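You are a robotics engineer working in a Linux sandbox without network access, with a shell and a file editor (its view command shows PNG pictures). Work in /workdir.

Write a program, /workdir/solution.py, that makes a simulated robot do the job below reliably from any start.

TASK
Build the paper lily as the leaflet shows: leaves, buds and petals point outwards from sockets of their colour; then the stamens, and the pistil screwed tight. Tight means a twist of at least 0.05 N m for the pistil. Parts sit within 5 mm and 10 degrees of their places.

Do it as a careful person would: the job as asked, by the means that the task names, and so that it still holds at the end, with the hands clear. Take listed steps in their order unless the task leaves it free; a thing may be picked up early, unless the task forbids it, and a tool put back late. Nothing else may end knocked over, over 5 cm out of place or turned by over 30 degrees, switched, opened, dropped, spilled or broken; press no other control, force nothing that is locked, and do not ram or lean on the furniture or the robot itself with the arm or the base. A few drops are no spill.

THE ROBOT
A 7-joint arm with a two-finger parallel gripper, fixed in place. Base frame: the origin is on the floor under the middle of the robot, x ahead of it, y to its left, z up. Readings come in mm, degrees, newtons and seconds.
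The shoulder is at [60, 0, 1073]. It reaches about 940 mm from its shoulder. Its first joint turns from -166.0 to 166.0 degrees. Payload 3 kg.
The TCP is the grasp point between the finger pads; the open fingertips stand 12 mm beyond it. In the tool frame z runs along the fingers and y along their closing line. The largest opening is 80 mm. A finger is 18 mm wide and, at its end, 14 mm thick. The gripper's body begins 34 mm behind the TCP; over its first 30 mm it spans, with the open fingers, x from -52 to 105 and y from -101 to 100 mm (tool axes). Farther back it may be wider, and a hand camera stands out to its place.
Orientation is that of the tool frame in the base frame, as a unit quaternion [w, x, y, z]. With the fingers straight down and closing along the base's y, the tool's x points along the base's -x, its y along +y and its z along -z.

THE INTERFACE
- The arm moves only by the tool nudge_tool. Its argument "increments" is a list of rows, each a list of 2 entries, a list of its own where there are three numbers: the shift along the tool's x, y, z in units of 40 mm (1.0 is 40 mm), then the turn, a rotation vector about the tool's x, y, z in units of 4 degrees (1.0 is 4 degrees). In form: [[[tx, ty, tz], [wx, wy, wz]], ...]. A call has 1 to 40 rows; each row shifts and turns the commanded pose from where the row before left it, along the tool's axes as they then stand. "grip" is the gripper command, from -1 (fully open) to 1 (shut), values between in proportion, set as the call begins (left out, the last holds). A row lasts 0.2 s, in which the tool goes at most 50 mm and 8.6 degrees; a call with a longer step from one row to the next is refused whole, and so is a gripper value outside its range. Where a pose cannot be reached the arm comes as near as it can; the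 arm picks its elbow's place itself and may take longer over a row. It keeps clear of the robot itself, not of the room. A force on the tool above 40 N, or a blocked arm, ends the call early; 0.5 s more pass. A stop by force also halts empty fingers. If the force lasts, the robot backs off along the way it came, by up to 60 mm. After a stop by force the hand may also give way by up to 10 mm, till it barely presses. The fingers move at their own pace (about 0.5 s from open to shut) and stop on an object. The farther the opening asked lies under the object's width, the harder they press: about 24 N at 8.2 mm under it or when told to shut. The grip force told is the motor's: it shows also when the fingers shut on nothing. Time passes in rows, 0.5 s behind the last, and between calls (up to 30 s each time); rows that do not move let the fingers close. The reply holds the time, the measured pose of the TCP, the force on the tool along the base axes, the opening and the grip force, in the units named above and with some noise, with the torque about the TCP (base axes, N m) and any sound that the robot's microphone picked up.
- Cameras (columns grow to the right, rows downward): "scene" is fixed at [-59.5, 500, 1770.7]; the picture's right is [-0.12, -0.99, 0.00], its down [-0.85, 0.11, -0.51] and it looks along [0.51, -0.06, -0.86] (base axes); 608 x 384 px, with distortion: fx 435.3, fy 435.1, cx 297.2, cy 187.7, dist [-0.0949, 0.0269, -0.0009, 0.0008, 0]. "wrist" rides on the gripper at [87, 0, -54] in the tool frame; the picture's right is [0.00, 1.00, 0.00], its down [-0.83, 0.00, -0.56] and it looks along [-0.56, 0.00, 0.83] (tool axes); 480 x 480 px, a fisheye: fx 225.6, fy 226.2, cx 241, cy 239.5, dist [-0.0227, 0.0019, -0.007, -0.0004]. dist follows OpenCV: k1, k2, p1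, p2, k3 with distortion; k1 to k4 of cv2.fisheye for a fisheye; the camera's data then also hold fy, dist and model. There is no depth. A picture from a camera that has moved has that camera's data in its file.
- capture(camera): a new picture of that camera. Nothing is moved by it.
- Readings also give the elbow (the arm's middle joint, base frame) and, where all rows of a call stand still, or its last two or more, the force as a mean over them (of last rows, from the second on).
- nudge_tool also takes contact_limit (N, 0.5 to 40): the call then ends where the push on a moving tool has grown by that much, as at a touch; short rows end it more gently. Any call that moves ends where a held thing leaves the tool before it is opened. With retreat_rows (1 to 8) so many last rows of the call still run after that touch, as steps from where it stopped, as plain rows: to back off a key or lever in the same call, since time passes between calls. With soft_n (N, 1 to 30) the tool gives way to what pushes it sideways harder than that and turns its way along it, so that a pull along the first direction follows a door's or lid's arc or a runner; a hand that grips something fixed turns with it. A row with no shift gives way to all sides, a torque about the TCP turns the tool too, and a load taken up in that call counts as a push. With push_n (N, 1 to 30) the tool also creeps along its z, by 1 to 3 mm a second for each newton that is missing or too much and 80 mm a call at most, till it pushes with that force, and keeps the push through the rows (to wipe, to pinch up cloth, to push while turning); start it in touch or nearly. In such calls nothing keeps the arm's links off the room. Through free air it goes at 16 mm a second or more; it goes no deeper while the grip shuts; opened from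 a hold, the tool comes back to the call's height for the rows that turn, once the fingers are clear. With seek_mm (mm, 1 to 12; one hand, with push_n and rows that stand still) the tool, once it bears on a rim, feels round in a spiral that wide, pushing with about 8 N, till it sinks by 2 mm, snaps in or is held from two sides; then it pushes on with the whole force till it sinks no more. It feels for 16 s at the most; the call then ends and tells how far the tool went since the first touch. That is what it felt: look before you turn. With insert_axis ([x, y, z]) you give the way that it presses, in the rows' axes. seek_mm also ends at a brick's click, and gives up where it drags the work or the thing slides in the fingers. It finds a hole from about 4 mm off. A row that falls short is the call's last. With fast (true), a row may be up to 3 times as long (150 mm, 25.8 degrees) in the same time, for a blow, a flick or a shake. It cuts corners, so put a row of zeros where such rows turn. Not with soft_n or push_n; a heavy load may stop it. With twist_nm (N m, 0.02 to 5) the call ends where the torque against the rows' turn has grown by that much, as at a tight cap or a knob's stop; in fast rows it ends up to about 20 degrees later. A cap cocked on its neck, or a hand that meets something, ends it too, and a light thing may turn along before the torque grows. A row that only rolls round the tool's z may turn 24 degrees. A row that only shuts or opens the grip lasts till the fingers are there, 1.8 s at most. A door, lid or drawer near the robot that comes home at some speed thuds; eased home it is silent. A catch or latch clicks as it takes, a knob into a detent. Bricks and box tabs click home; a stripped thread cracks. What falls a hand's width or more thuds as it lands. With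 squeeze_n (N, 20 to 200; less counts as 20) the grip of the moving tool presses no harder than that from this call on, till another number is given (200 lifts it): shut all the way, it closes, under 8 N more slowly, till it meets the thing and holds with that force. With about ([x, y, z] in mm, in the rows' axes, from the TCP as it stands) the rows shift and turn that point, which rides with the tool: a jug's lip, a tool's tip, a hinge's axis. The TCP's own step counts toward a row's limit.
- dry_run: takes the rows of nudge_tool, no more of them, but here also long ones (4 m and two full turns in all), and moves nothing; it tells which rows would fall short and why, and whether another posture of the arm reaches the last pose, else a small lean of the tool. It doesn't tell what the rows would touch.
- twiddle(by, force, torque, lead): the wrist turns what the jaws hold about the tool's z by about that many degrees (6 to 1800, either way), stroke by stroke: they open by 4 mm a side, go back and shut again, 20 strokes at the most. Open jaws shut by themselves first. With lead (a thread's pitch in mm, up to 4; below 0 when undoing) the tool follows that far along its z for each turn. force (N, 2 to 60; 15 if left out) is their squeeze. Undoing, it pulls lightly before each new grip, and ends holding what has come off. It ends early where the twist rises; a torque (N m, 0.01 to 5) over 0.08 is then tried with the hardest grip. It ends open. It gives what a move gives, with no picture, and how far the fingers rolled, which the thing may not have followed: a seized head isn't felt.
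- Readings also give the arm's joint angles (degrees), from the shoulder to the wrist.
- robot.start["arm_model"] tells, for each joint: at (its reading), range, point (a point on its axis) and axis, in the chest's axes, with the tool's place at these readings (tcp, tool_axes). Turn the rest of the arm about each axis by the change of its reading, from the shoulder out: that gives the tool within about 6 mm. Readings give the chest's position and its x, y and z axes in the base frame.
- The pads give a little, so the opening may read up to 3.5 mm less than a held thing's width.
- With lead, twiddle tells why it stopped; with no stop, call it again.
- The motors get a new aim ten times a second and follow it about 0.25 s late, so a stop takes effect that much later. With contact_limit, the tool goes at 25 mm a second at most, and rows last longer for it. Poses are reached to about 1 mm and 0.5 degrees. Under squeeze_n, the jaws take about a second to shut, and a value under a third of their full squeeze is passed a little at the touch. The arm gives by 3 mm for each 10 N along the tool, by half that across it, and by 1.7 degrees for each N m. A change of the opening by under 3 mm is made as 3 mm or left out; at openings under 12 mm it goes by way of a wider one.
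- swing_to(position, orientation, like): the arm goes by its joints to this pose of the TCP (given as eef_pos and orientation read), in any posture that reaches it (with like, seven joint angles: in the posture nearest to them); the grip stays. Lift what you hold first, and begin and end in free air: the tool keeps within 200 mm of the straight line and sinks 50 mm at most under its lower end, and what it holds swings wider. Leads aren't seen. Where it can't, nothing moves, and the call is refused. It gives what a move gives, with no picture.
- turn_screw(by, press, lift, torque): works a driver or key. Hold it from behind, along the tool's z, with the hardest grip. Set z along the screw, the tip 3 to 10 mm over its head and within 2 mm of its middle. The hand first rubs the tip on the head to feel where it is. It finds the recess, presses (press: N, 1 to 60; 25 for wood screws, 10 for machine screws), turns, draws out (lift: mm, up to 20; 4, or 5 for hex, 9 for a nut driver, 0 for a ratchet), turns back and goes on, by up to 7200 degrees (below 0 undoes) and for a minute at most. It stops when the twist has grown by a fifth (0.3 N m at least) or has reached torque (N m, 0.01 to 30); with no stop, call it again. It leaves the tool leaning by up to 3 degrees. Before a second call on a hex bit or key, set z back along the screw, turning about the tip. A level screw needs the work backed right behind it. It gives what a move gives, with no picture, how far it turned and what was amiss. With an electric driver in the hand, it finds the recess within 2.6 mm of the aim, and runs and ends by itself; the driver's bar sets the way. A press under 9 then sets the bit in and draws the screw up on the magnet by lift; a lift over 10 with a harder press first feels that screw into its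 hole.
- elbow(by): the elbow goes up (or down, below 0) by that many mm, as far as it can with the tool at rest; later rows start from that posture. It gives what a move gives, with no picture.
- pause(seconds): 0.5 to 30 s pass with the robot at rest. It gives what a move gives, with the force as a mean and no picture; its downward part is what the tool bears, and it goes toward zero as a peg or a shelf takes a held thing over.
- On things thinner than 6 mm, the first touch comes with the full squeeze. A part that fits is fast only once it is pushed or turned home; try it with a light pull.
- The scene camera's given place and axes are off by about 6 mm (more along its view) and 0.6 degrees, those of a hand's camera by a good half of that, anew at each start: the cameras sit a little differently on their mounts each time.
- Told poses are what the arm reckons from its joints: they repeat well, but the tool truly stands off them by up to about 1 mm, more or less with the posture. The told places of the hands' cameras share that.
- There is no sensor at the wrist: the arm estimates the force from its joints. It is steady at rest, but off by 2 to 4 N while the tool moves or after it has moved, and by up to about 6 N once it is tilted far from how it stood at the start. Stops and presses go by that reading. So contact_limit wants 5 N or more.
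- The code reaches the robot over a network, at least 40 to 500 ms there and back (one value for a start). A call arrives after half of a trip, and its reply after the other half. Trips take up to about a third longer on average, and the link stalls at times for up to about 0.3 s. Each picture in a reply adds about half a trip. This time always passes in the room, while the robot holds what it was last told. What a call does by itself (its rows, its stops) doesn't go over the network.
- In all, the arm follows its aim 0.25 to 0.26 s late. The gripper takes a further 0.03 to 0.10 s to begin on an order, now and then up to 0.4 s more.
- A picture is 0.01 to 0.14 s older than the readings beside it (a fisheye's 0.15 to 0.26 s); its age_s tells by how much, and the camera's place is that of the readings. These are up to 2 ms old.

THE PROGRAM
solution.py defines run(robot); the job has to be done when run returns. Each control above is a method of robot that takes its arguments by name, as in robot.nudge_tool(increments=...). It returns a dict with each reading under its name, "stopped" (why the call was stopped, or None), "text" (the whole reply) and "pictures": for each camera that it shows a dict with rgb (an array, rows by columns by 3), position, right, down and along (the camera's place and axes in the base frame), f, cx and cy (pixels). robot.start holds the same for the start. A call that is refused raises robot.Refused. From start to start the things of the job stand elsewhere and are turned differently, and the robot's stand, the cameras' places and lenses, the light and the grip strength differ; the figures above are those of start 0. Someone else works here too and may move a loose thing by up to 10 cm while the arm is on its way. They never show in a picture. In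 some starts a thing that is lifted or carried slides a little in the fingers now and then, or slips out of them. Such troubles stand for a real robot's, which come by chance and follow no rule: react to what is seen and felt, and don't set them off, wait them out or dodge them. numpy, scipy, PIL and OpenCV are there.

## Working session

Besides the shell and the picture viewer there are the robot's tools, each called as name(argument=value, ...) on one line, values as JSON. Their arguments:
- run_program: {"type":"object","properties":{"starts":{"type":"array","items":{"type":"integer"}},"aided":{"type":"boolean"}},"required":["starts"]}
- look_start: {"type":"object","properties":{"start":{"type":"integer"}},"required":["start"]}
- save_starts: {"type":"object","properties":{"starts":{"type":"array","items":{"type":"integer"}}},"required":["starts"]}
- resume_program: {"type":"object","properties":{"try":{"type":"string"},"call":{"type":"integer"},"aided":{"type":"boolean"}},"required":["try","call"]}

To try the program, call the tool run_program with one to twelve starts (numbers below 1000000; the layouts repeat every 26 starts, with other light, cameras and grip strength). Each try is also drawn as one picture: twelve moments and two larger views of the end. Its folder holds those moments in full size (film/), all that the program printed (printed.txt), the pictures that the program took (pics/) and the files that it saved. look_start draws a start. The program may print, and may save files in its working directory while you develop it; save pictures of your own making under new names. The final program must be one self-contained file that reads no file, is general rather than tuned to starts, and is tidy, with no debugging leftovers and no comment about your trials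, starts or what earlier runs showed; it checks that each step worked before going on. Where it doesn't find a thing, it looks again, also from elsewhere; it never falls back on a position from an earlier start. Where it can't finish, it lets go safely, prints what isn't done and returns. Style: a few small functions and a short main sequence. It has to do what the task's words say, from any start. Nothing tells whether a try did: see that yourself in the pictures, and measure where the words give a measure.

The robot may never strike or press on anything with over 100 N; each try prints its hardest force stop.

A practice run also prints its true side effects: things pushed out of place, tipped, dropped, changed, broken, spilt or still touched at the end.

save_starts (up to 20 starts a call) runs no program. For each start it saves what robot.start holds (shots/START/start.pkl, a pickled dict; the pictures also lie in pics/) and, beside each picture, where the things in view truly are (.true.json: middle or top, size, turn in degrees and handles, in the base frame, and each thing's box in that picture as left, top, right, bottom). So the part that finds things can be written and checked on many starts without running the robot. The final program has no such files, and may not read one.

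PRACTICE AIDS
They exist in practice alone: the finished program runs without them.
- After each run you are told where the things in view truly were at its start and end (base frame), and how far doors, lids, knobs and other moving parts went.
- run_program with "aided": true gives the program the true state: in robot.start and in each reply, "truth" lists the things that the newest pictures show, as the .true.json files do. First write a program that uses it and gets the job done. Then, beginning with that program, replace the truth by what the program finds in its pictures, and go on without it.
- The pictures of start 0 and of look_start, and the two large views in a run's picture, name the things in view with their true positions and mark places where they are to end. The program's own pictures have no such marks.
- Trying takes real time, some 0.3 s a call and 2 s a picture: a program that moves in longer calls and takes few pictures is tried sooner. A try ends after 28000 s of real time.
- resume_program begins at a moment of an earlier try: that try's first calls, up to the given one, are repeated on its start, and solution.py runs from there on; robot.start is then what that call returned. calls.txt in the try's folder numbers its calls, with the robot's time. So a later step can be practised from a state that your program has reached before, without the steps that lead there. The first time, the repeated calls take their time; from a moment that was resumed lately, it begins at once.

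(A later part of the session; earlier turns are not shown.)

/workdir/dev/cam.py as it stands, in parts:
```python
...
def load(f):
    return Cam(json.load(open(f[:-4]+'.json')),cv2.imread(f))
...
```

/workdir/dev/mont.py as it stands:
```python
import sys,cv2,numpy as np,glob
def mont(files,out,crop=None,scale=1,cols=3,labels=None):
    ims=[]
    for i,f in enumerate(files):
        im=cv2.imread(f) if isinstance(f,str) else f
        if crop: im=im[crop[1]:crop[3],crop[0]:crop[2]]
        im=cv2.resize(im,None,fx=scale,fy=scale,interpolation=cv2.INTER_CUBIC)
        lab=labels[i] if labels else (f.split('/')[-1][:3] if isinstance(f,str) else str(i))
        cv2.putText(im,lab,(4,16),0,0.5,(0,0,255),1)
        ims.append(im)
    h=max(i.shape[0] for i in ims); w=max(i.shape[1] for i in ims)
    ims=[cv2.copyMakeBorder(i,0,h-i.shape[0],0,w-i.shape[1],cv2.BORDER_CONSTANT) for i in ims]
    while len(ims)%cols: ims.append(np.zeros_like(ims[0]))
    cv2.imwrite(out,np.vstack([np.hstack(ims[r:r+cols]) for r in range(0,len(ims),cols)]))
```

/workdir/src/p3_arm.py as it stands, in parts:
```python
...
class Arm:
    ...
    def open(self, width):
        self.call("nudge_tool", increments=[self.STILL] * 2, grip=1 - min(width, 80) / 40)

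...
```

run_program(starts=[0,2,3,4,5,6,7,8,9,10,11,12], aided=true)

```text
start 0: the program ran to its end; ended at 53 s after 43 calls; force stops 0; side effects: none; picture: runs/018_start0/film.png
truly, at the start (base frame, mm): flower stand middle [544.0, 403.0, 809.0], turned -45.0 degrees; paper leaf middle [432.0, 698.0, 745.0], turned 75.0 degrees; paper leaf middle [264.0, 546.0, 767.0], turned 45.0 degrees; paper leaf middle [364.0, 376.0, 745.0], turned -79.0 degrees; paper bud middle [645.0, 468.0, 747.0], turned 41.0 degrees; paper bud middle [895.0, -4.0, 747.0], turned 176.0 degrees; pink petal middle [263.0, 421.0, 749.0], turned 47.0 degrees; pink petal middle [347.0, 767.0, 745.0], turned -159.0 degrees; pink petal middle [476.0, 578.0, 745.0], turned 139.0 degrees; red petal middle [726.0, 250.0, 751.0], turned -110.0 degrees; red petal middle [908.0, 273.0, 746.0], turned 2.0 degrees; red petal middle [826.0, 135.0, 751.0], turned 98.0 degrees; stamen ring middle [489.0, 275.0, 766.0], turned 25.0 degrees; pistil middle [663.0, 140.0, 783.0], turned -138.0 degrees; peg board middle [707.0, 158.0, 750.0], turned -48.0 degrees
truly, at the end (base frame, mm): flower stand middle [544.0, 403.0, 809.0], turned -45.0 degrees; paper leaf middle [432.0, 698.0, 745.0], turned 75.0 degrees; paper leaf middle [264.0, 546.0, 767.0], turned 45.0 degrees; paper leaf middle [364.0, 376.0, 745.0], turned -79.0 degrees; paper bud middle [645.0, 468.0, 747.0], turned 41.0 degrees; paper bud middle [895.0, -4.0, 747.0], turned 176.0 degrees; pink petal middle [263.0, 421.0, 749.0], turned 47.0 degrees; pink petal middle [347.0, 767.0, 745.0], turned -159.0 degrees; pink petal middle [476.0, 578.0, 745.0], turned 139.0 degrees; red petal middle [726.0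, 250.0, 751.0], turned -110.0 degrees; red petal middle [908.0, 273.0, 746.0], turned 2.0 degrees; red petal middle [826.0, 135.0, 751.0], turned 98.0 degrees; stamen ring middle [489.0, 275.0, 766.0], turned 25.0 degrees; pistil middle [663.0, 140.0, 783.0], turned -138.0 degrees; leaflet middle [770.0, 608.0, 873.0], turned -44.0 degrees; peg board middle [707.0, 158.0, 750.0], turned -48.0 degrees

start 2: the program ran to its end; ended at 49 s after 43 calls; force stops 0; side effects: none; picture: runs/018_start2/film.png
truly, at the start (base frame, mm): flower stand middle [629.0, 290.0, 809.0], turned 41.0 degrees; paper leaf middle [188.0, 647.0, 745.0], turned 19.0 degrees; paper leaf middle [477.0, 357.0, 745.0], turned 58.0 degrees; paper leaf middle [320.0, 560.0, 749.0], turned -101.0 degrees; paper bud middle [587.0, -89.0, 738.0], turned 50.0 degrees; paper bud middle [734.0, -134.0, 747.0], turned 124.0 degrees; pink petal middle [370.0, 729.0, 745.0], turned -163.0 degrees; pink petal middle [484.0, 496.0, 745.0], turned 79.0 degrees; pink petal middle [334.0, 277.0, 745.0], turned 64.0 degrees; red petal middle [529.0, 77.0, 746.0], turned -104.0 degrees; red petal middle [890.0, 150.0, 746.0], turned 165.0 degrees; red petal middle [818.0, 19.0, 756.0], turned 163.0 degrees; stamen ring middle [441.0, 237.0, 766.0], turned 53.0 degrees; pistil middle [629.0, 14.0, 783.0], turned -135.0 degrees; peg board middle [247.0, 460.0, 750.0], turned -45.0 degrees
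truly, at the end (base frame, mm): flower stand middle [629.0, 290.0, 809.0], turned 41.0 degrees; paper leaf middle [188.0, 647.0, 745.0], turned 19.0 degrees; paper leaf middle [477.0, 357.0, 745.0], turned 58.0 degrees; paper leaf middle [320.0, 560.0, 749.0], turned -101.0 degrees; paper bud middle [587.0, -89.0, 738.0], turned 50.0 degrees; paper bud middle [734.0, -134.0, 747.0], turned 124.0 degrees; pink petal middle [370.0, 729.0, 745.0], turned -163.0 degrees; pink petal middle [484.0, 496.0, 745.0], turned 79.0 degrees; pink petal middle [334.0, 277.0, 745.0], turned 64.0 degrees; red petal middle [529.0, 77.0, 746.0], turned -104.0 degrees; red petal middle [890.0, 150.0, 746.0], turned 165.0 degrees; red petal middle [818.0, 19.0, 756.0], turned 163.0 degrees; stamen ring middle [441.0, 237.0, 766.0], turned 53.0 degrees; pistil middle [629.0, 14.0, 783.0], turned -135.0 degrees; leaflet middle [746.0, 489.0, 873.0], turned -43.0 degrees; peg board middle [672.0, 35.0, 750.0], turned -45.0 degrees

start 3: the program ran to its end; ended at 58 s after 43 calls; force stops 0; side effects: none; picture: runs/018_start3/film.png
truly, at the start (base frame, mm): flower stand middle [600.0, 297.0, 809.0], turned -134.0 degrees; paper leaf middle [596.0, 608.0, 745.0], turned 116.0 degrees; paper leaf middle [138.0, 490.0, 745.0], turned -62.0 degrees; paper leaf middle [284.0, 390.0, 749.0], turned 62.0 degrees; paper bud middle [693.0, 161.0, 750.0], turned 153.0 degrees; paper bud middle [787.0, -138.0, 750.0], turned -71.0 degrees; pink petal middle [629.0, 444.0, 745.0], turned -21.0 degrees; pink petal middle [408.0, 330.0, 745.0], turned -175.0 degrees; pink petal middle [519.0, 540.0, 745.0], turned -166.0 degrees; red petal middle [489.0, 201.0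, 746.0], turned 81.0 degrees; red petal middle [881.0, 187.0, 746.0], turned -11.0 degrees; red petal middle [914.0, -71.0, 746.0], turned 3.0 degrees; stamen ring middle [757.0, 355.0, 766.0], turned 40.0 degrees; pistil middle [695.0, -17.0, 783.0], turned -130.0 degrees; peg board middle [736.0, 7.0, 750.0], turned -40.0 degrees
truly, at the end (base frame, mm): flower stand middle [600.0, 297.0, 809.0], turned -134.0 degrees; paper leaf middle [596.0, 608.0, 745.0], turned 116.0 degrees; paper leaf middle [138.0, 490.0, 745.0], turned -62.0 degrees; paper leaf middle [284.0, 390.0, 749.0], turned 62.0 degrees; paper bud middle [693.0, 161.0, 750.0], turned 153.0 degrees; paper bud middle [787.0, -138.0, 750.0], turned -71.0 degrees; pink petal middle [629.0, 444.0, 745.0], turned -21.0 degrees; pink petal middle [408.0, 330.0, 745.0], turned -175.0 degrees; pink petal middle [519.0, 540.0, 745.0], turned -166.0 degrees; red petal middle [489.0, 201.0, 746.0], turned 81.0 degrees; red petal middle [881.0, 187.0, 746.0], turned -11.0 degrees; red petal middle [914.0, -71.0, 746.0], turned 3.0 degrees; stamen ring middle [757.0, 355.0, 766.0], turned 40.0 degrees; pistil middle [695.0, -17.0, 783.0], turned -130.0 degrees; leaflet middle [875.0, 466.0, 873.0], turned -47.0 degrees; peg board middle [736.0, 7.0, 750.0], turned -40.0 degrees

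start 4: the program ran to its end; ended at 47 s after 43 calls; force stops 0; side effects: none; picture: runs/018_start4/film.png
truly, at the start (base frame, mm): flower stand middle [635.0, 343.0, 809.0], turned 117.0 degrees; paper leaf middle [255.0, 707.0, 745.0], turned 133.0 degrees; paper leaf middle [306.0, 296.0, 745.0], turned 129.0 degrees; paper leaf middle [527.0, 497.0, 745.0], turned -149.0 degrees; paper bud middle [660.0, 235.0, 747.0], turned -79.0 degrees; paper bud middle [588.0, 18.0, 747.0], turned -46.0 degrees; pink petal middle [494.0, 299.0, 745.0], turned -42.0 degrees; pink petal middle [496.0, 572.0, 745.0], turned 55.0 degrees; pink petal middle [469.0, 188.0, 745.0], turned -129.0 degrees; red petal middle [566.0, 150.0, 746.0], turned -53.0 degrees; red petal middle [829.0, 269.0, 746.0], turned 62.0 degrees; red petal middle [854.0, -3.0, 751.0], turned 177.0 degrees; stamen ring middle [817.0, -142.0, 766.0], turned 125.0 degrees; pistil middle [700.0, 14.0, 783.0], turned -135.0 degrees; peg board middle [318.0, 460.0, 750.0], turned -45.0 degrees
truly, at the end (base frame, mm): flower stand middle [635.0, 343.0, 809.0], turned 117.0 degrees; paper leaf middle [255.0, 707.0, 745.0], turned 133.0 degrees; paper leaf middle [306.0, 296.0, 745.0], turned 129.0 degrees; paper leaf middle [527.0, 497.0, 745.0], turned -149.0 degrees; paper bud middle [660.0, 235.0, 747.0], turned -79.0 degrees; paper bud middle [588.0, 18.0, 747.0], turned -46.0 degrees; pink petal middle [494.0, 299.0, 745.0], turned -42.0 degrees; pink petal middle [496.0, 572.0, 745.0], turned 55.0 degrees; pink petal middle [469.0, 188.0, 745.0], turned -129.0 degrees; red petal middle [566.0, 150.0, 746.0], turned -53.0 degrees; red petal middle [829.0, 269.0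, 746.0], turned 62.0 degrees; red petal middle [854.0, -3.0, 751.0], turned 177.0 degrees; stamen ring middle [817.0, -142.0, 766.0], turned 125.0 degrees; pistil middle [700.0, 14.0, 783.0], turned -135.0 degrees; leaflet middle [812.0, 549.0, 873.0], turned -46.0 degrees; peg board middle [742.0, 35.0, 750.0], turned -45.0 degrees

start 5: the program ran to its end; ended at 50 s after 43 calls; force stops 0; side effects: none; picture: runs/018_start5/film.png
truly, at the start (base frame, mm): flower stand middle [542.0, 289.0, 809.0], turned -114.0 degrees; paper leaf middle [305.0, 261.0, 745.0], turned -49.0 degrees; paper leaf middle [416.0, 184.0, 745.0], turned -137.0 degrees; paper leaf middle [130.0, 596.0, 745.0], turned 17.0 degrees; paper bud middle [489.0, 72.0, 747.0], turned -82.0 degrees; paper bud middle [859.0, -21.0, 747.0], turned 90.0 degrees; pink petal middle [320.0, 687.0, 745.0], turned -169.0 degrees; pink petal middle [442.0, 405.0, 745.0], turned 23.0 degrees; pink petal middle [124.0, 417.0, 752.0], turned 81.0 degrees; red petal middle [469.0, 92.0, 746.0], turned -104.0 degrees; red petal middle [768.0, -148.0, 746.0], turned 174.0 degrees; red petal middle [660.0, 184.0, 746.0], turned -34.0 degrees; stamen ring middle [726.0, 8.0, 775.0], turned 92.0 degrees; pistil middle [629.0, 14.0, 783.0], turned -135.0 degrees; peg board middle [247.0, 460.0, 750.0], turned -45.0 degrees
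truly, at the end (base frame, mm): flower stand middle [542.0, 289.0, 809.0], turned -114.0 degrees; paper leaf middle [305.0, 261.0, 745.0], turned -49.0 degrees; paper leaf middle [416.0, 184.0, 745.0], turned -137.0 degrees; paper leaf middle [130.0, 596.0, 745.0], turned 17.0 degrees; paper bud middle [489.0, 72.0, 747.0], turned -82.0 degrees; paper bud middle [859.0, -21.0, 747.0], turned 90.0 degrees; pink petal middle [442.0, 405.0, 745.0], turned 23.0 degrees; pink petal middle [124.0, 417.0, 752.0], turned 81.0 degrees; red petal middle [469.0, 92.0, 746.0], turned -104.0 degrees; red petal middle [768.0, -148.0, 746.0], turned 174.0 degrees; red petal middle [660.0, 184.0, 746.0], turned -34.0 degrees; stamen ring middle [726.0, 8.0, 775.0], turned 92.0 degrees; pistil middle [629.0, 14.0, 783.0], turned -135.0 degrees; leaflet middle [816.0, 422.0, 873.0], turned -37.0 degrees; peg board middle [672.0, 35.0, 750.0], turned -45.0 degrees; peg board middle [247.0, 460.0, 750.0], turned -45.0 degrees

start 6: the program ran to its end; ended at 57 s after 43 calls; force stops 0; side effects: none; picture: runs/018_start6/film.png
truly, at the start (base frame, mm): flower stand middle [497.0, 340.0, 809.0], turned -147.0 degrees; paper leaf middle [179.0, 349.0, 749.0], turned 108.0 degrees; paper leaf middle [405.0, 251.0, 745.0], turned -48.0 degrees; paper leaf middle [147.0, 585.0, 745.0], turned 61.0 degrees; paper bud middle [548.0, 198.0, 747.0], turned 21.0 degrees; paper bud middle [738.0, -77.0, 750.0], turned -53.0 degrees; pink petal middle [330.0, 741.0, 745.0], turned 131.0 degrees; pink petal middle [386.0, 640.0, 745.0], turned -121.0 degrees; pink petal middle [411.0, 554.0, 745.0], turned 49.0 degrees; red petal middle [681.0, 323.0, 746.0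], turned -137.0 degrees; red petal middle [848.0, 123.0, 746.0], turned 12.0 degrees; red petal middle [765.0, 30.0, 773.0], turned 44.0 degrees; stamen ring middle [510.0, 34.0, 775.0], turned 7.0 degrees; pistil middle [591.0, -13.0, 783.0], turned -136.0 degrees; peg board middle [634.0, 8.0, 750.0], turned -46.0 degrees
truly, at the end (base frame, mm): flower stand middle [497.0, 340.0, 809.0], turned -147.0 degrees; paper leaf middle [179.0, 349.0, 749.0], turned 108.0 degrees; paper leaf middle [405.0, 251.0, 745.0], turned -48.0 degrees; paper leaf middle [147.0, 585.0, 745.0], turned 61.0 degrees; paper bud middle [548.0, 198.0, 747.0], turned 21.0 degrees; paper bud middle [738.0, -77.0, 750.0], turned -53.0 degrees; pink petal middle [330.0, 741.0, 745.0], turned 131.0 degrees; pink petal middle [386.0, 640.0, 745.0], turned -121.0 degrees; pink petal middle [411.0, 554.0, 745.0], turned 49.0 degrees; red petal middle [681.0, 323.0, 746.0], turned -137.0 degrees; red petal middle [848.0, 123.0, 746.0], turned 12.0 degrees; red petal middle [765.0, 30.0, 773.0], turned 44.0 degrees; stamen ring middle [510.0, 34.0, 775.0], turned 7.0 degrees; pistil middle [591.0, -13.0, 783.0], turned -136.0 degrees; leaflet middle [777.0, 489.0, 873.0], turned -43.0 degrees; peg board middle [247.0, 460.0, 750.0], turned -45.0 degrees

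start 7: the program ran to its end; ended at 47 s after 43 calls; force stops 0; side effects: none; picture: runs/018_start7/film.png
truly, at the start (base frame, mm): flower stand middle [695.0, 352.0, 809.0], turned 135.0 degrees; paper leaf middle [299.0, 787.0, 745.0], turned 45.0 degrees; paper leaf middle [560.0, 402.0, 745.0], turned 8.0 degrees; paper leaf middle [535.0, 644.0, 745.0], turned 32.0 degrees; paper bud middle [806.0, -22.0, 750.0], turned -49.0 degrees; paper bud middle [625.0, 29.0, 747.0], turned -174.0 degrees; pink petal middle [235.0, 440.0, 745.0], turned 139.0 degrees; pink petal middle [407.0, 342.0, 745.0], turned 128.0 degrees; pink petal middle [471.0, 698.0, 745.0], turned 63.0 degrees; red petal middle [572.0, 247.0, 746.0], turned -77.0 degrees; red petal middle [820.0, 184.0, 773.0], turned 45.0 degrees; red petal middle [946.0, 29.0, 746.0], turned 40.0 degrees; stamen ring middle [699.0, -32.0, 766.0], turned -43.0 degrees; pistil middle [700.0, 85.0, 783.0], turned -135.0 degrees; peg board middle [742.0, 106.0, 750.0], turned -45.0 degrees
truly, at the end (base frame, mm): flower stand middle [695.0, 352.0, 809.0], turned 135.0 degrees; paper leaf middle [299.0, 787.0, 745.0], turned 45.0 degrees; paper leaf middle [560.0, 402.0, 745.0], turned 8.0 degrees; paper leaf middle [535.0, 644.0, 745.0], turned 32.0 degrees; paper bud middle [806.0, -22.0, 750.0], turned -49.0 degrees; paper bud middle [625.0, 29.0, 747.0], turned -174.0 degrees; pink petal middle [235.0, 440.0, 745.0], turned 139.0 degrees; pink petal middle [407.0, 342.0, 745.0], turned 128.0 degrees; pink petal middle [471.0, 698.0, 745.0], turned 63.0 degrees; red petal middle [572.0, 247.0, 746.0], turned -77.0 degrees; red petal middle [820.0, 184.0, 773.0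], turned 45.0 degrees; red petal middle [946.0, 29.0, 746.0], turned 40.0 degrees; stamen ring middle [699.0, -32.0, 766.0], turned -43.0 degrees; pistil middle [700.0, 85.0, 783.0], turned -135.0 degrees; leaflet middle [879.0, 494.0, 873.0], turned -53.0 degrees; peg board middle [742.0, 106.0, 750.0], turned -45.0 degrees

start 8: the program ran to its end; ended at 68 s after 43 calls; force stops 0; side effects: none; picture: runs/018_start8/film.png
truly, at the start (base frame, mm): flower stand middle [438.0, 368.0, 809.0], turned -45.0 degrees; paper leaf middle [164.0, 403.0, 754.0], turned 98.0 degrees; paper leaf middle [365.0, 271.0, 745.0], turned -67.0 degrees; paper leaf middle [255.0, 555.0, 749.0], turned 144.0 degrees; paper bud middle [792.0, 31.0, 747.0], turned -91.0 degrees; paper bud middle [574.0, -71.0, 749.0], turned 49.0 degrees; pink petal middle [34.0, 663.0, 749.0], turned -15.0 degrees; pink petal middle [330.0, 648.0, 745.0], turned -13.0 degrees; pink petal middle [393.0, 512.0, 745.0], turned -163.0 degrees; red petal middle [752.0, 253.0, 746.0], turned 28.0 degrees; red petal middle [439.0, 80.0, 746.0], turned 93.0 degrees; red petal middle [585.0, 331.0, 746.0], turned -139.0 degrees; stamen ring middle [804.0, 173.0, 766.0], turned -127.0 degrees; pistil middle [559.0, 85.0, 783.0], turned -135.0 degrees; peg board middle [601.0, 106.0, 750.0], turned -45.0 degrees
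truly, at the end (base frame, mm): flower stand middle [438.0, 368.0, 809.0], turned -45.0 degrees; paper leaf middle [164.0, 403.0, 754.0], turned 98.0 degrees; paper leaf middle [365.0, 271.0, 745.0], turned -67.0 degrees; paper leaf middle [255.0, 555.0, 749.0], turned 144.0 degrees; paper bud middle [792.0, 31.0, 747.0], turned -91.0 degrees; paper bud middle [574.0, -71.0, 749.0], turned 49.0 degrees; pink petal middle [34.0, 663.0, 749.0], turned -15.0 degrees; pink petal middle [330.0, 648.0, 745.0], turned -13.0 degrees; pink petal middle [393.0, 512.0, 745.0], turned -163.0 degrees; red petal middle [752.0, 253.0, 746.0], turned 28.0 degrees; red petal middle [439.0, 80.0, 746.0], turned 93.0 degrees; red petal middle [585.0, 331.0, 746.0], turned -139.0 degrees; stamen ring middle [804.0, 173.0, 766.0], turned -127.0 degrees; pistil middle [559.0, 85.0, 783.0], turned -135.0 degrees; leaflet middle [622.0, 617.0, 873.0], turned -38.0 degrees; peg board middle [601.0, 106.0, 750.0], turned -45.0 degrees

start 9: the program ran to its end; ended at 58 s after 43 calls; force stops 0; side effects: none; picture: runs/018_start9/film.png
truly, at the start (base frame, mm): flower stand middle [625.0, 477.0, 809.0], turned 125.0 degrees; paper leaf middle [448.0, 355.0, 745.0], turned -99.0 degrees; paper leaf middle [371.0, 302.0, 745.0], turned 132.0 degrees; paper leaf middle [625.0, 287.0, 745.0], turned -68.0 degrees; paper bud middle [597.0, 80.0, 751.0], turned -149.0 degrees; paper bud middle [722.0, 355.0, 747.0], turned 70.0 degrees; pink petal middle [471.0, 777.0, 745.0], turned -95.0 degrees; pink petal middle [397.0, 609.0, 767.0], turned 45.0 degrees; pink petal middle [299.0, 423.0, 749.0], turned 61.0 degrees; red petal middle [819.0, 207.0, 751.0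], turned -114.0 degrees; red petal middle [921.0, -18.0, 746.0], turned 91.0 degrees; red petal middle [814.0, -69.0, 746.0], turned -36.0 degrees; stamen ring middle [683.0, -1.0, 766.0], turned 47.0 degrees; pistil middle [700.0, 85.0, 783.0], turned -135.0 degrees
truly, at the end (base frame, mm): flower stand middle [625.0, 477.0, 809.0], turned 125.0 degrees; paper leaf middle [448.0, 355.0, 745.0], turned -99.0 degrees; paper leaf middle [371.0, 302.0, 745.0], turned 132.0 degrees; paper leaf middle [625.0, 287.0, 745.0], turned -68.0 degrees; paper bud middle [597.0, 80.0, 751.0], turned -149.0 degrees; paper bud middle [722.0, 355.0, 747.0], turned 70.0 degrees; pink petal middle [471.0, 777.0, 745.0], turned -95.0 degrees; pink petal middle [397.0, 609.0, 767.0], turned 45.0 degrees; pink petal middle [299.0, 423.0, 749.0], turned 61.0 degrees; red petal middle [819.0, 207.0, 751.0], turned -114.0 degrees; red petal middle [921.0, -18.0, 746.0], turned 91.0 degrees; red petal middle [814.0, -69.0, 746.0], turned -36.0 degrees; stamen ring middle [683.0, -1.0, 766.0], turned 47.0 degrees; pistil middle [700.0, 85.0, 783.0], turned -135.0 degrees; leaflet middle [752.0, 637.0, 873.0], turned -42.0 degrees; peg board middle [318.0, 530.0, 750.0], turned -45.0 degrees

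start 10: the program ran to its end; ended at 48 s after 43 calls; force stops 0; side effects: none; picture: runs/018_start10/film.png
truly, at the start (base frame, mm): flower stand middle [568.0, 431.0, 809.0], turned 70.0 degrees; paper leaf middle [410.0, 529.0, 745.0], turned 45.0 degrees; paper leaf middle [147.0, 749.0, 745.0], turned 179.0 degrees; paper leaf middle [487.0, 320.0, 745.0], turned -41.0 degrees; paper bud middle [635.0, 71.0, 773.0], turned 47.0 degrees; paper bud middle [797.0, -8.0, 747.0], turned 129.0 degrees; pink petal middle [285.0, 368.0, 745.0], turned -34.0 degrees; pink petal middle [374.0, 830.0, 745.0], turned -77.0 degrees; pink petal middle [154.0, 510.0, 751.0], turned 50.0 degrees; red petal middle [471.0, 214.0, 746.0], turned -107.0 degrees; red petal middle [650.0, 255.0, 756.0], turned -131.0 degrees; red petal middle [884.0, 281.0, 746.0], turned -27.0 degrees; stamen ring middle [387.0, 273.0, 766.0], turned -122.0 degrees; pistil middle [594.0, 101.0, 783.0], turned -133.0 degrees; peg board middle [212.0, 566.0, 750.0], turned -45.0 degrees
truly, at the end (base frame, mm): flower stand middle [568.0, 431.0, 809.0], turned 70.0 degrees; paper leaf middle [410.0, 529.0, 745.0], turned 45.0 degrees; paper leaf middle [147.0, 749.0, 745.0], turned 179.0 degrees; paper leaf middle [487.0, 320.0, 745.0], turned -41.0 degrees; paper bud middle [635.0, 71.0, 773.0], turned 47.0 degrees; paper bud middle [797.0, -8.0, 747.0], turned 129.0 degrees; pink petal middle [285.0, 368.0, 745.0], turned -34.0 degrees; pink petal middle [154.0, 510.0, 751.0], turned 50.0 degrees; red petal middle [471.0, 214.0, 746.0], turned -107.0 degrees; red petal middle [650.0, 255.0, 756.0], turned -131.0 degrees; red petal middle [884.0, 281.0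, 746.0], turned -27.0 degrees; stamen ring middle [387.0, 273.0, 766.0], turned -122.0 degrees; pistil middle [594.0, 101.0, 783.0], turned -133.0 degrees; leaflet middle [647.0, 681.0, 873.0], turned -38.0 degrees; peg board middle [636.0, 124.0, 750.0], turned -43.0 degrees; peg board middle [212.0, 566.0, 750.0], turned -45.0 degrees

start 11: the program ran to its end; ended at 57 s after 43 calls; force stops 0; side effects: none; picture: runs/018_start11/film.png
truly, at the start (base frame, mm): flower stand middle [573.0, 395.0, 809.0], turned -130.0 degrees; paper leaf middle [120.0, 576.0, 749.0], turned 6.0 degrees; paper leaf middle [433.0, 594.0, 745.0], turned 121.0 degrees; paper leaf middle [301.0, 309.0, 745.0], turned -78.0 degrees; paper bud middle [932.0, 46.0, 747.0], turned -169.0 degrees; paper bud middle [766.0, -119.0, 747.0], turned 168.0 degrees; pink petal middle [416.0, 428.0, 745.0], turned -111.0 degrees; pink petal middle [187.0, 731.0, 745.0], turned 171.0 degrees; pink petal middle [347.0, 711.0, 745.0], turned -65.0 degrees; red petal middle [462.0, 262.0, 746.0], turned 20.0 degrees; red petal middle [811.0, 282.0, 746.0], turned 75.0 degrees; red petal middle [581.0, 7.0, 746.0], turned 112.0 degrees; stamen ring middle [673.0, 139.0, 775.0], turned 102.0 degrees; pistil middle [629.0, 85.0, 783.0], turned -135.0 degrees
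truly, at the end (base frame, mm): flower stand middle [573.0, 395.0, 809.0], turned -130.0 degrees; paper leaf middle [120.0, 576.0, 749.0], turned 6.0 degrees; paper leaf middle [433.0, 594.0, 745.0], turned 121.0 degrees; paper leaf middle [301.0, 309.0, 745.0], turned -78.0 degrees; paper bud middle [932.0, 46.0, 747.0], turned -169.0 degrees; paper bud middle [766.0, -119.0, 747.0], turned 168.0 degrees; pink petal middle [416.0, 428.0, 745.0], turned -111.0 degrees; pink petal middle [187.0, 731.0, 745.0], turned 171.0 degrees; pink petal middle [347.0, 711.0, 745.0], turned -65.0 degrees; red petal middle [462.0, 262.0, 746.0], turned 20.0 degrees; red petal middle [811.0, 282.0, 746.0], turned 75.0 degrees; red petal middle [581.0, 7.0, 746.0], turned 112.0 degrees; stamen ring middle [673.0, 139.0, 775.0], turned 102.0 degrees; pistil middle [629.0, 85.0, 783.0], turned -135.0 degrees; leaflet middle [633.0, 668.0, 873.0], turned -49.0 degrees; peg board middle [672.0, 106.0, 750.0], turned -45.0 degrees

start 12: the program ran to its end; ended at 52 s after 43 calls; force stops 0; side effects: none; picture: runs/018_start12/film.png
truly, at the start (base frame, mm): flower stand middle [446.0, 331.0, 809.0], turned 153.0 degrees; paper leaf middle [93.0, 607.0, 749.0], turned 25.0 degrees; paper leaf middle [258.0, 332.0, 745.0], turned -121.0 degrees; paper leaf middle [225.0, 455.0, 749.0], turned 168.0 degrees; paper bud middle [586.0, -42.0, 750.0], turned -32.0 degrees; paper bud middle [454.0, 32.0, 738.0], turned 101.0 degrees; pink petal middle [235.0, 782.0, 745.0], turned 157.0 degrees; pink petal middle [115.0, 403.0, 745.0], turned -35.0 degrees; pink petal middle [358.0, 576.0, 745.0], turned 77.0 degrees; red petal middle [686.0, 292.0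, 746.0], turned 52.0 degrees; red petal middle [379.0, 192.0, 746.0], turned -99.0 degrees; red petal middle [794.0, 217.0, 746.0], turned -61.0 degrees; stamen ring middle [641.0, 10.0, 775.0], turned -78.0 degrees; pistil middle [559.0, 85.0, 783.0], turned -135.0 degrees; peg board middle [177.0, 530.0, 750.0], turned -45.0 degrees; leaflet middle [572.0, 614.0, 873.0], turned -42.0 degrees
truly, at the end (base frame, mm): flower stand middle [446.0, 331.0, 809.0], turned 153.0 degrees; paper leaf middle [93.0, 607.0, 749.0], turned 25.0 degrees; paper leaf middle [258.0, 332.0, 745.0], turned -121.0 degrees; paper leaf middle [225.0, 455.0, 749.0], turned 168.0 degrees; paper bud middle [586.0, -42.0, 750.0], turned -32.0 degrees; paper bud middle [454.0, 32.0, 738.0], turned 101.0 degrees; pink petal middle [115.0, 403.0, 745.0], turned -35.0 degrees; pink petal middle [358.0, 576.0, 745.0], turned 77.0 degrees; red petal middle [686.0, 292.0, 746.0], turned 52.0 degrees; red petal middle [379.0, 192.0, 746.0], turned -99.0 degrees; red petal middle [794.0, 217.0, 746.0], turned -61.0 degrees; stamen ring middle [641.0, 10.0, 775.0], turned -78.0 degrees; pistil middle [559.0, 85.0, 783.0], turned -135.0 degrees; peg board middle [601.0, 106.0, 750.0], turned -45.0 degrees; leaflet middle [572.0, 614.0, 873.0], turned -42.0 degrees; peg board middle [177.0, 530.0, 750.0], turned -45.0 degrees
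```

```bash
cd /workdir && ls runs/017_start1 runs/017_start1/pics && ./py - <<'E'
from mont import mont; import glob
f=sorted(glob.glob('runs/017_start1/pics/*wrist.png')); print(len(f)); mont(f[-14:],'tmp/a.png',scale=.8,cols=5)
E
```

```text
runs/017_start1:
calls.txt
film
film.png
pics
printed.txt
solution.py
survey.pkl

runs/017_start1/pics:
000_scene.json
000_scene.png
000_wrist.json
000_wrist.png
005_wrist.json
005_wrist.png
008_wrist.json
008_wrist.png
012_wrist.json
012_wrist.png
015_wrist.json
015_wrist.png
019_wrist.json
019_wrist.png
022_wrist.json
022_wrist.png
026_wrist.json
026_wrist.png
029_wrist.json
029_wrist.png
033_wrist.json
033_wrist.png
036_wrist.json
036_wrist.png
040_wrist.json
040_wrist.png
043_wrist.json
043_wrist.png
047_wrist.json
047_wrist.png
050_wrist.json
050_wrist.png
15
```

View /workdir/tmp/a.png

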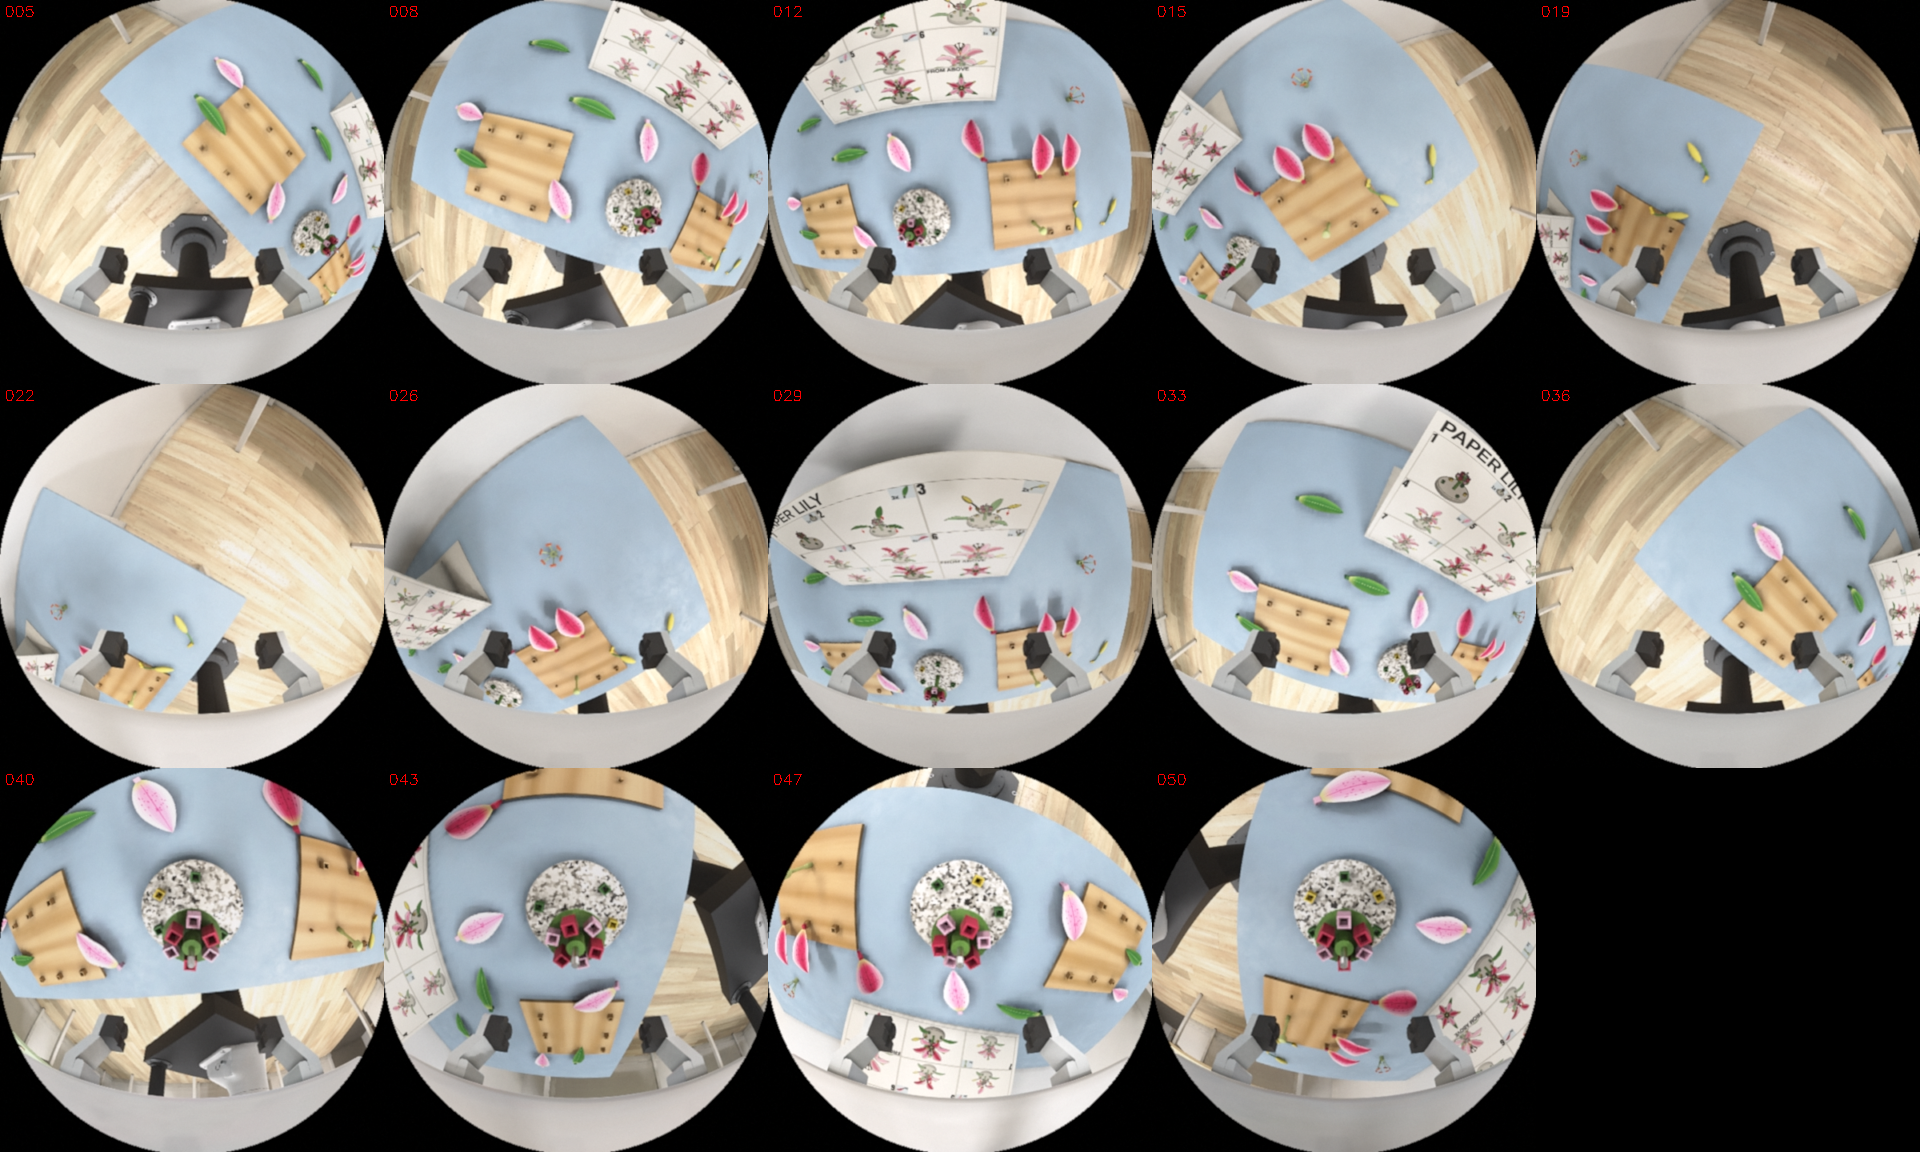

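```bash
cd /workdir && mkdir -p data && cp runs/017_start1/survey.pkl data/s1.pkl && for n in 0 2 3 4 5 6 7 8 9 10 11 12; do cp runs/018_start$n/survey.pkl data/s$n.pkl; done; ./py - <<'E'
from mont import mont; import glob,pickle,numpy as np
ims=[]
for n in range(13):
    d=pickle.load(open(f'data/s{n}.pkl','rb')); v=d['views']; print(n,len(v),v[0]['pic']['f'],v[0]['pic']['cx'],v[0]['pic']['rgb'].shape,v[0]['pic']['age_s'],[round(x['pic']['rgb'][150:330,150:330].mean()) for x in v])
    ims.append(np.ascontiguousarray(v[7]['pic']['rgb'][:400,:,::-1]))
mont(ims,'tmp/a.png',scale=.85,cols=5)
E
```

```text
0 14 225.6 241.0 (480, 480, 3) 0.2 [182, 189, 180, 194, 196, 214, 177, 183, 190, 199, 179, 170, 167, 177]
1 14 225.6 241.0 (480, 480, 3) 0.218 [184, 190, 181, 177, 162, 205, 184, 191, 190, 193, 170, 156, 182, 148]
2 14 225.6 241.0 (480, 480, 3) 0.187 [211, 201, 184, 177, 152, 184, 170, 227, 185, 205, 189, 150, 182, 167]
3 14 225.6 241.0 (480, 480, 3) 0.218 [178, 190, 201, 151, 167, 161, 165, 201, 202, 183, 182, 140, 195, 179]
4 14 225.6 241.0 (480, 480, 3) 0.194 [222, 210, 176, 191, 187, 195, 168, 195, 224, 199, 199, 171, 172, 182]
5 14 225.6 241.0 (480, 480, 3) 0.225 [205, 211, 193, 156, 192, 200, 190, 212, 203, 232, 182, 184, 188, 189]
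6 14 225.6 241.0 (480, 480, 3) 0.21 [192, 180, 191, 153, 147, 166, 198, 201, 205, 181, 173, 153, 182, 183]
7 14 225.6 241.0 (480, 480, 3) 0.209 [186, 199, 185, 153, 145, 159, 153, 176, 204, 202, 171, 165, 168, 174]
8 14 225.6 241.0 (480, 480, 3) 0.232 [170, 170, 164, 197, 149, 197, 191, 209, 195, 214, 176, 167, 177, 160]
9 14 225.6 241.0 (480, 480, 3) 0.187 [196, 200, 168, 195, 171, 176, 177, 167, 231, 208, 184, 150, 187, 201]
10 14 225.6 241.0 (480, 480, 3) 0.235 [204, 175, 175, 184, 185, 202, 164, 168, 188, 213, 171, 182, 164, 151]
11 14 225.6 241.0 (480, 480, 3) 0.17 [179, 186, 183, 133, 150, 146, 134, 179, 209, 223, 165, 151, 145, 144]
12 14 225.6 241.0 (480, 480, 3) 0.227 [181, 157, 179, 186, 195, 199, 181, 184, 159, 197, 158, 148, 168, 178]
```

View /workdir/tmp/a.png

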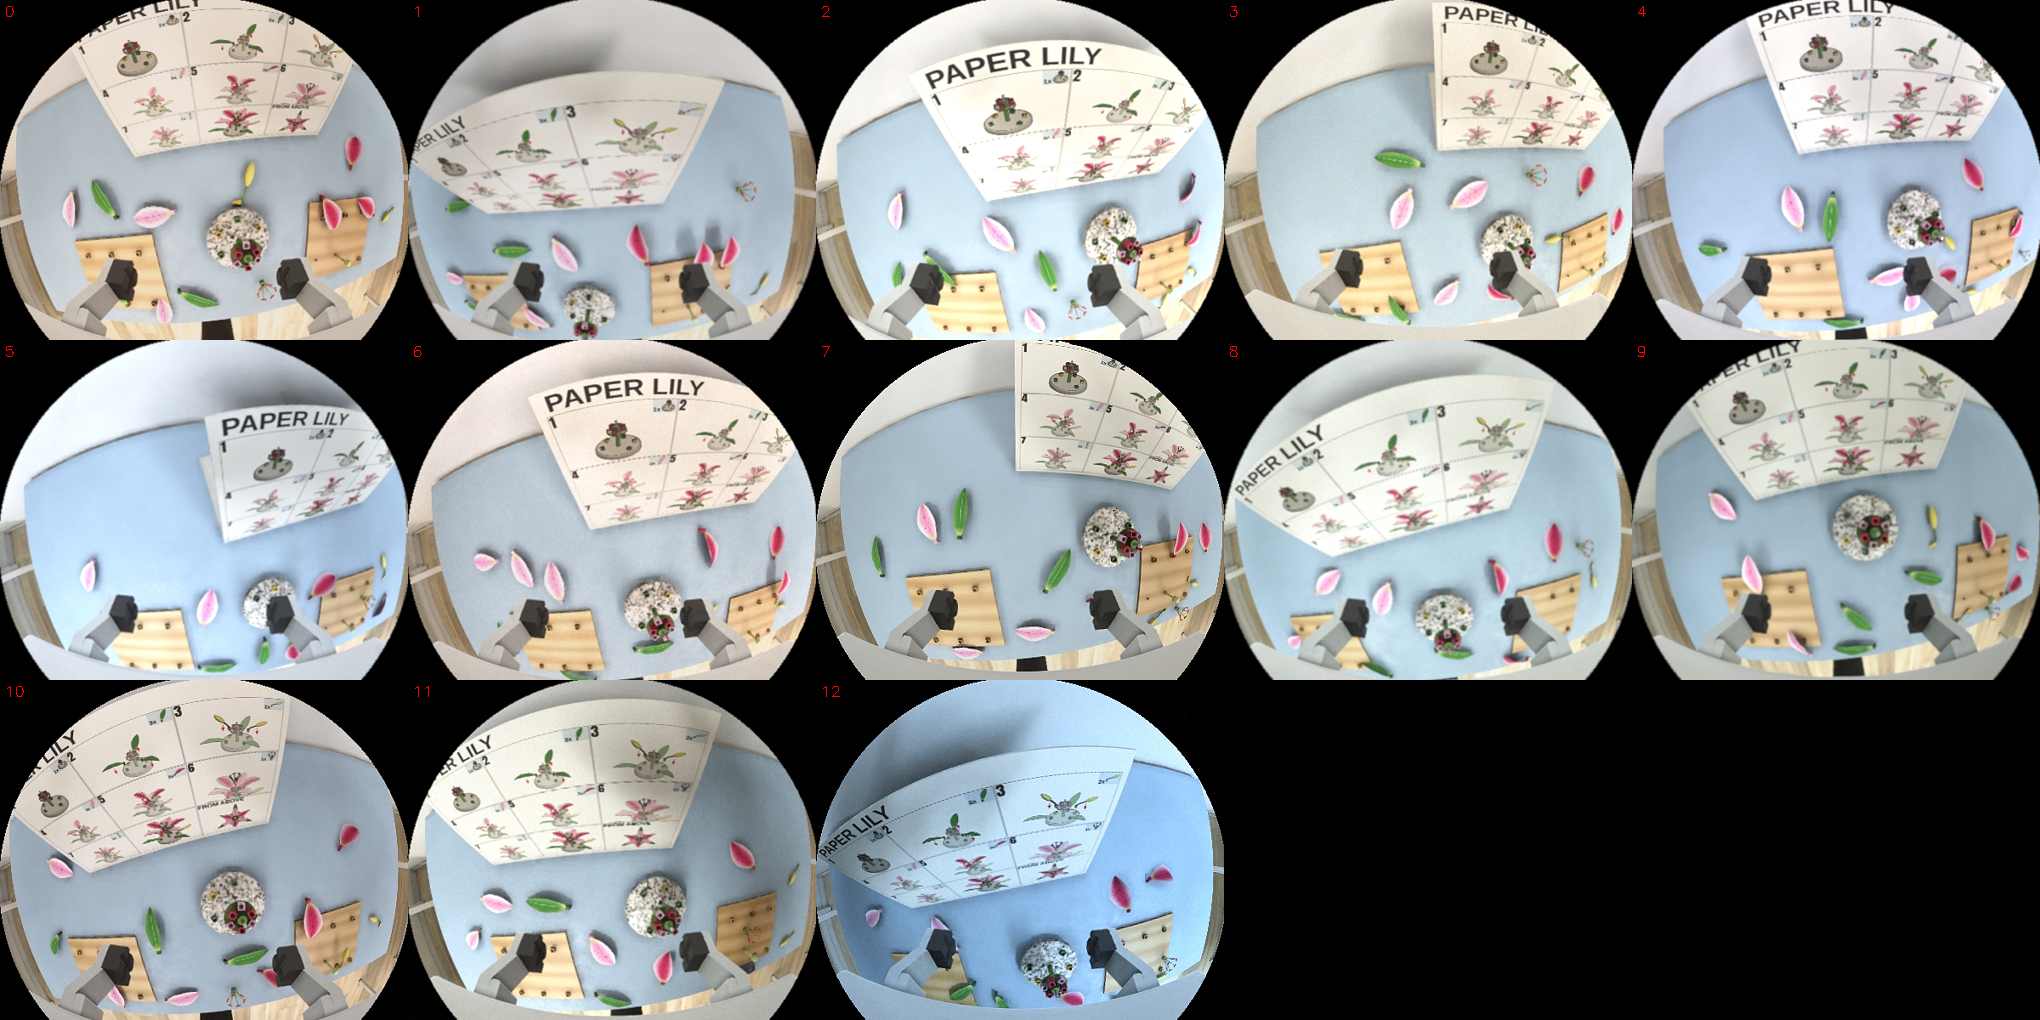

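```bash
cd /workdir && cat > tmp/t.py <<'E'
import pickle,numpy as np,cv2
from cam import Cam
np.set_printoptions(linewidth=200,precision=2,suppress=True)
for n in range(13):
    d=pickle.load(open(f'data/s{n}.pkl','rb')); T=[];B=[]
    for v in d['views']:
        im=v['pic']['rgb'].astype(np.float32); L=np.log(cv2.GaussianBlur(im,(0,0),1.5)+8); F=np.stack([L[...,2]-L[...,1],L[...,0]-L[...,1],L[...,1]],-1)
        b=np.median(F[420:460,200:280].reshape(-1,3),0); B.append(b)
        G=F[40:380,80:400].reshape(-1,3); m=(G[:,0]-G[:,1]-(b[0]-b[1])>.15)&(G[:,1]<b[1]); T.append(np.median(G[m],0))
    T=np.array(T);B=np.array(B); print(n,'table',T.mean(0),T.std(0),'body',B.mean(0),B.std(0),'diff',(T-B).mean(0))
E
./py tmp/t.py; ./py - <<'E'
from mont import mont; import glob,pickle,numpy as np
ims=[]
for n,k in ((0,10),(5,11),(12,12),(11,13),(3,10),(9,11)):
    d=pickle.load(open(f'data/s{n}.pkl','rb')); v=d['views']
    ims.append(np.ascontiguousarray(v[k]['pic']['rgb'][100:270,160:330,::-1]))
mont(ims,'tmp/a.png',scale=3,cols=3)
E
```

```text
0 table [ 0.03 -0.04  5.33] [0.   0.   0.05] body [-0.06  0.06  5.34] [0.01 0.   0.07] diff [ 0.09 -0.11 -0.01]
1 table [ 0.07 -0.09  5.28] [0.   0.   0.05] body [-0.02  0.02  5.32] [0.   0.01 0.08] diff [ 0.09 -0.11 -0.04]
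2 table [ 0.06 -0.1   5.32] [0.  0.  0.1] body [-0.03  0.01  5.32] [0.01 0.   0.08] diff [ 0.09 -0.11 -0.  ]
3 table [ 0.03 -0.08  5.31] [0.  0.  0.1] body [-0.06  0.03  5.33] [0.01 0.   0.08] diff [ 0.09 -0.11 -0.03]
4 table [ 0.11 -0.11  5.35] [0.01 0.   0.07] body [0.02 0.   5.4 ] [0.  0.  0.1] diff [ 0.09 -0.11 -0.05]
5 table [ 0.13 -0.15  5.36] [0.   0.   0.06] body [ 0.04 -0.03  5.41] [0.   0.   0.08] diff [ 0.09 -0.11 -0.05]
6 table [ 0.04 -0.06  5.31] [0.   0.   0.09] body [-0.05  0.05  5.26] [0.01 0.   0.07] diff [ 0.09 -0.11  0.05]
7 table [ 0.06 -0.1   5.31] [0.  0.  0.1] body [-0.03  0.01  5.24] [0.01 0.01 0.05] diff [ 0.09 -0.11  0.07]
8 table [ 0.07 -0.14  5.32] [0.   0.   0.08] body [-0.02 -0.03  5.3 ] [0.01 0.01 0.1 ] diff [ 0.09 -0.11  0.02]
9 table [ 0.07 -0.13  5.35] [0.   0.   0.09] body [-0.03 -0.02  5.39] [0.01 0.01 0.08] diff [ 0.09 -0.11 -0.04]
10 table [ 0.07 -0.08  5.31] [0.   0.   0.08] body [-0.02  0.03  5.25] [0.01 0.01 0.09] diff [ 0.09 -0.11  0.05]
11 table [ 0.07 -0.11  5.21] [0.   0.   0.14] body [-0.04  0.01  5.15] [0.02 0.01 0.2 ] diff [ 0.1  -0.12  0.06]
12 table [ 0.2  -0.28  5.29] [0.02 0.   0.08] body [ 0.1  -0.16  5.29] [0.03 0.01 0.17] diff [ 0.1  -0.12  0.01]
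```

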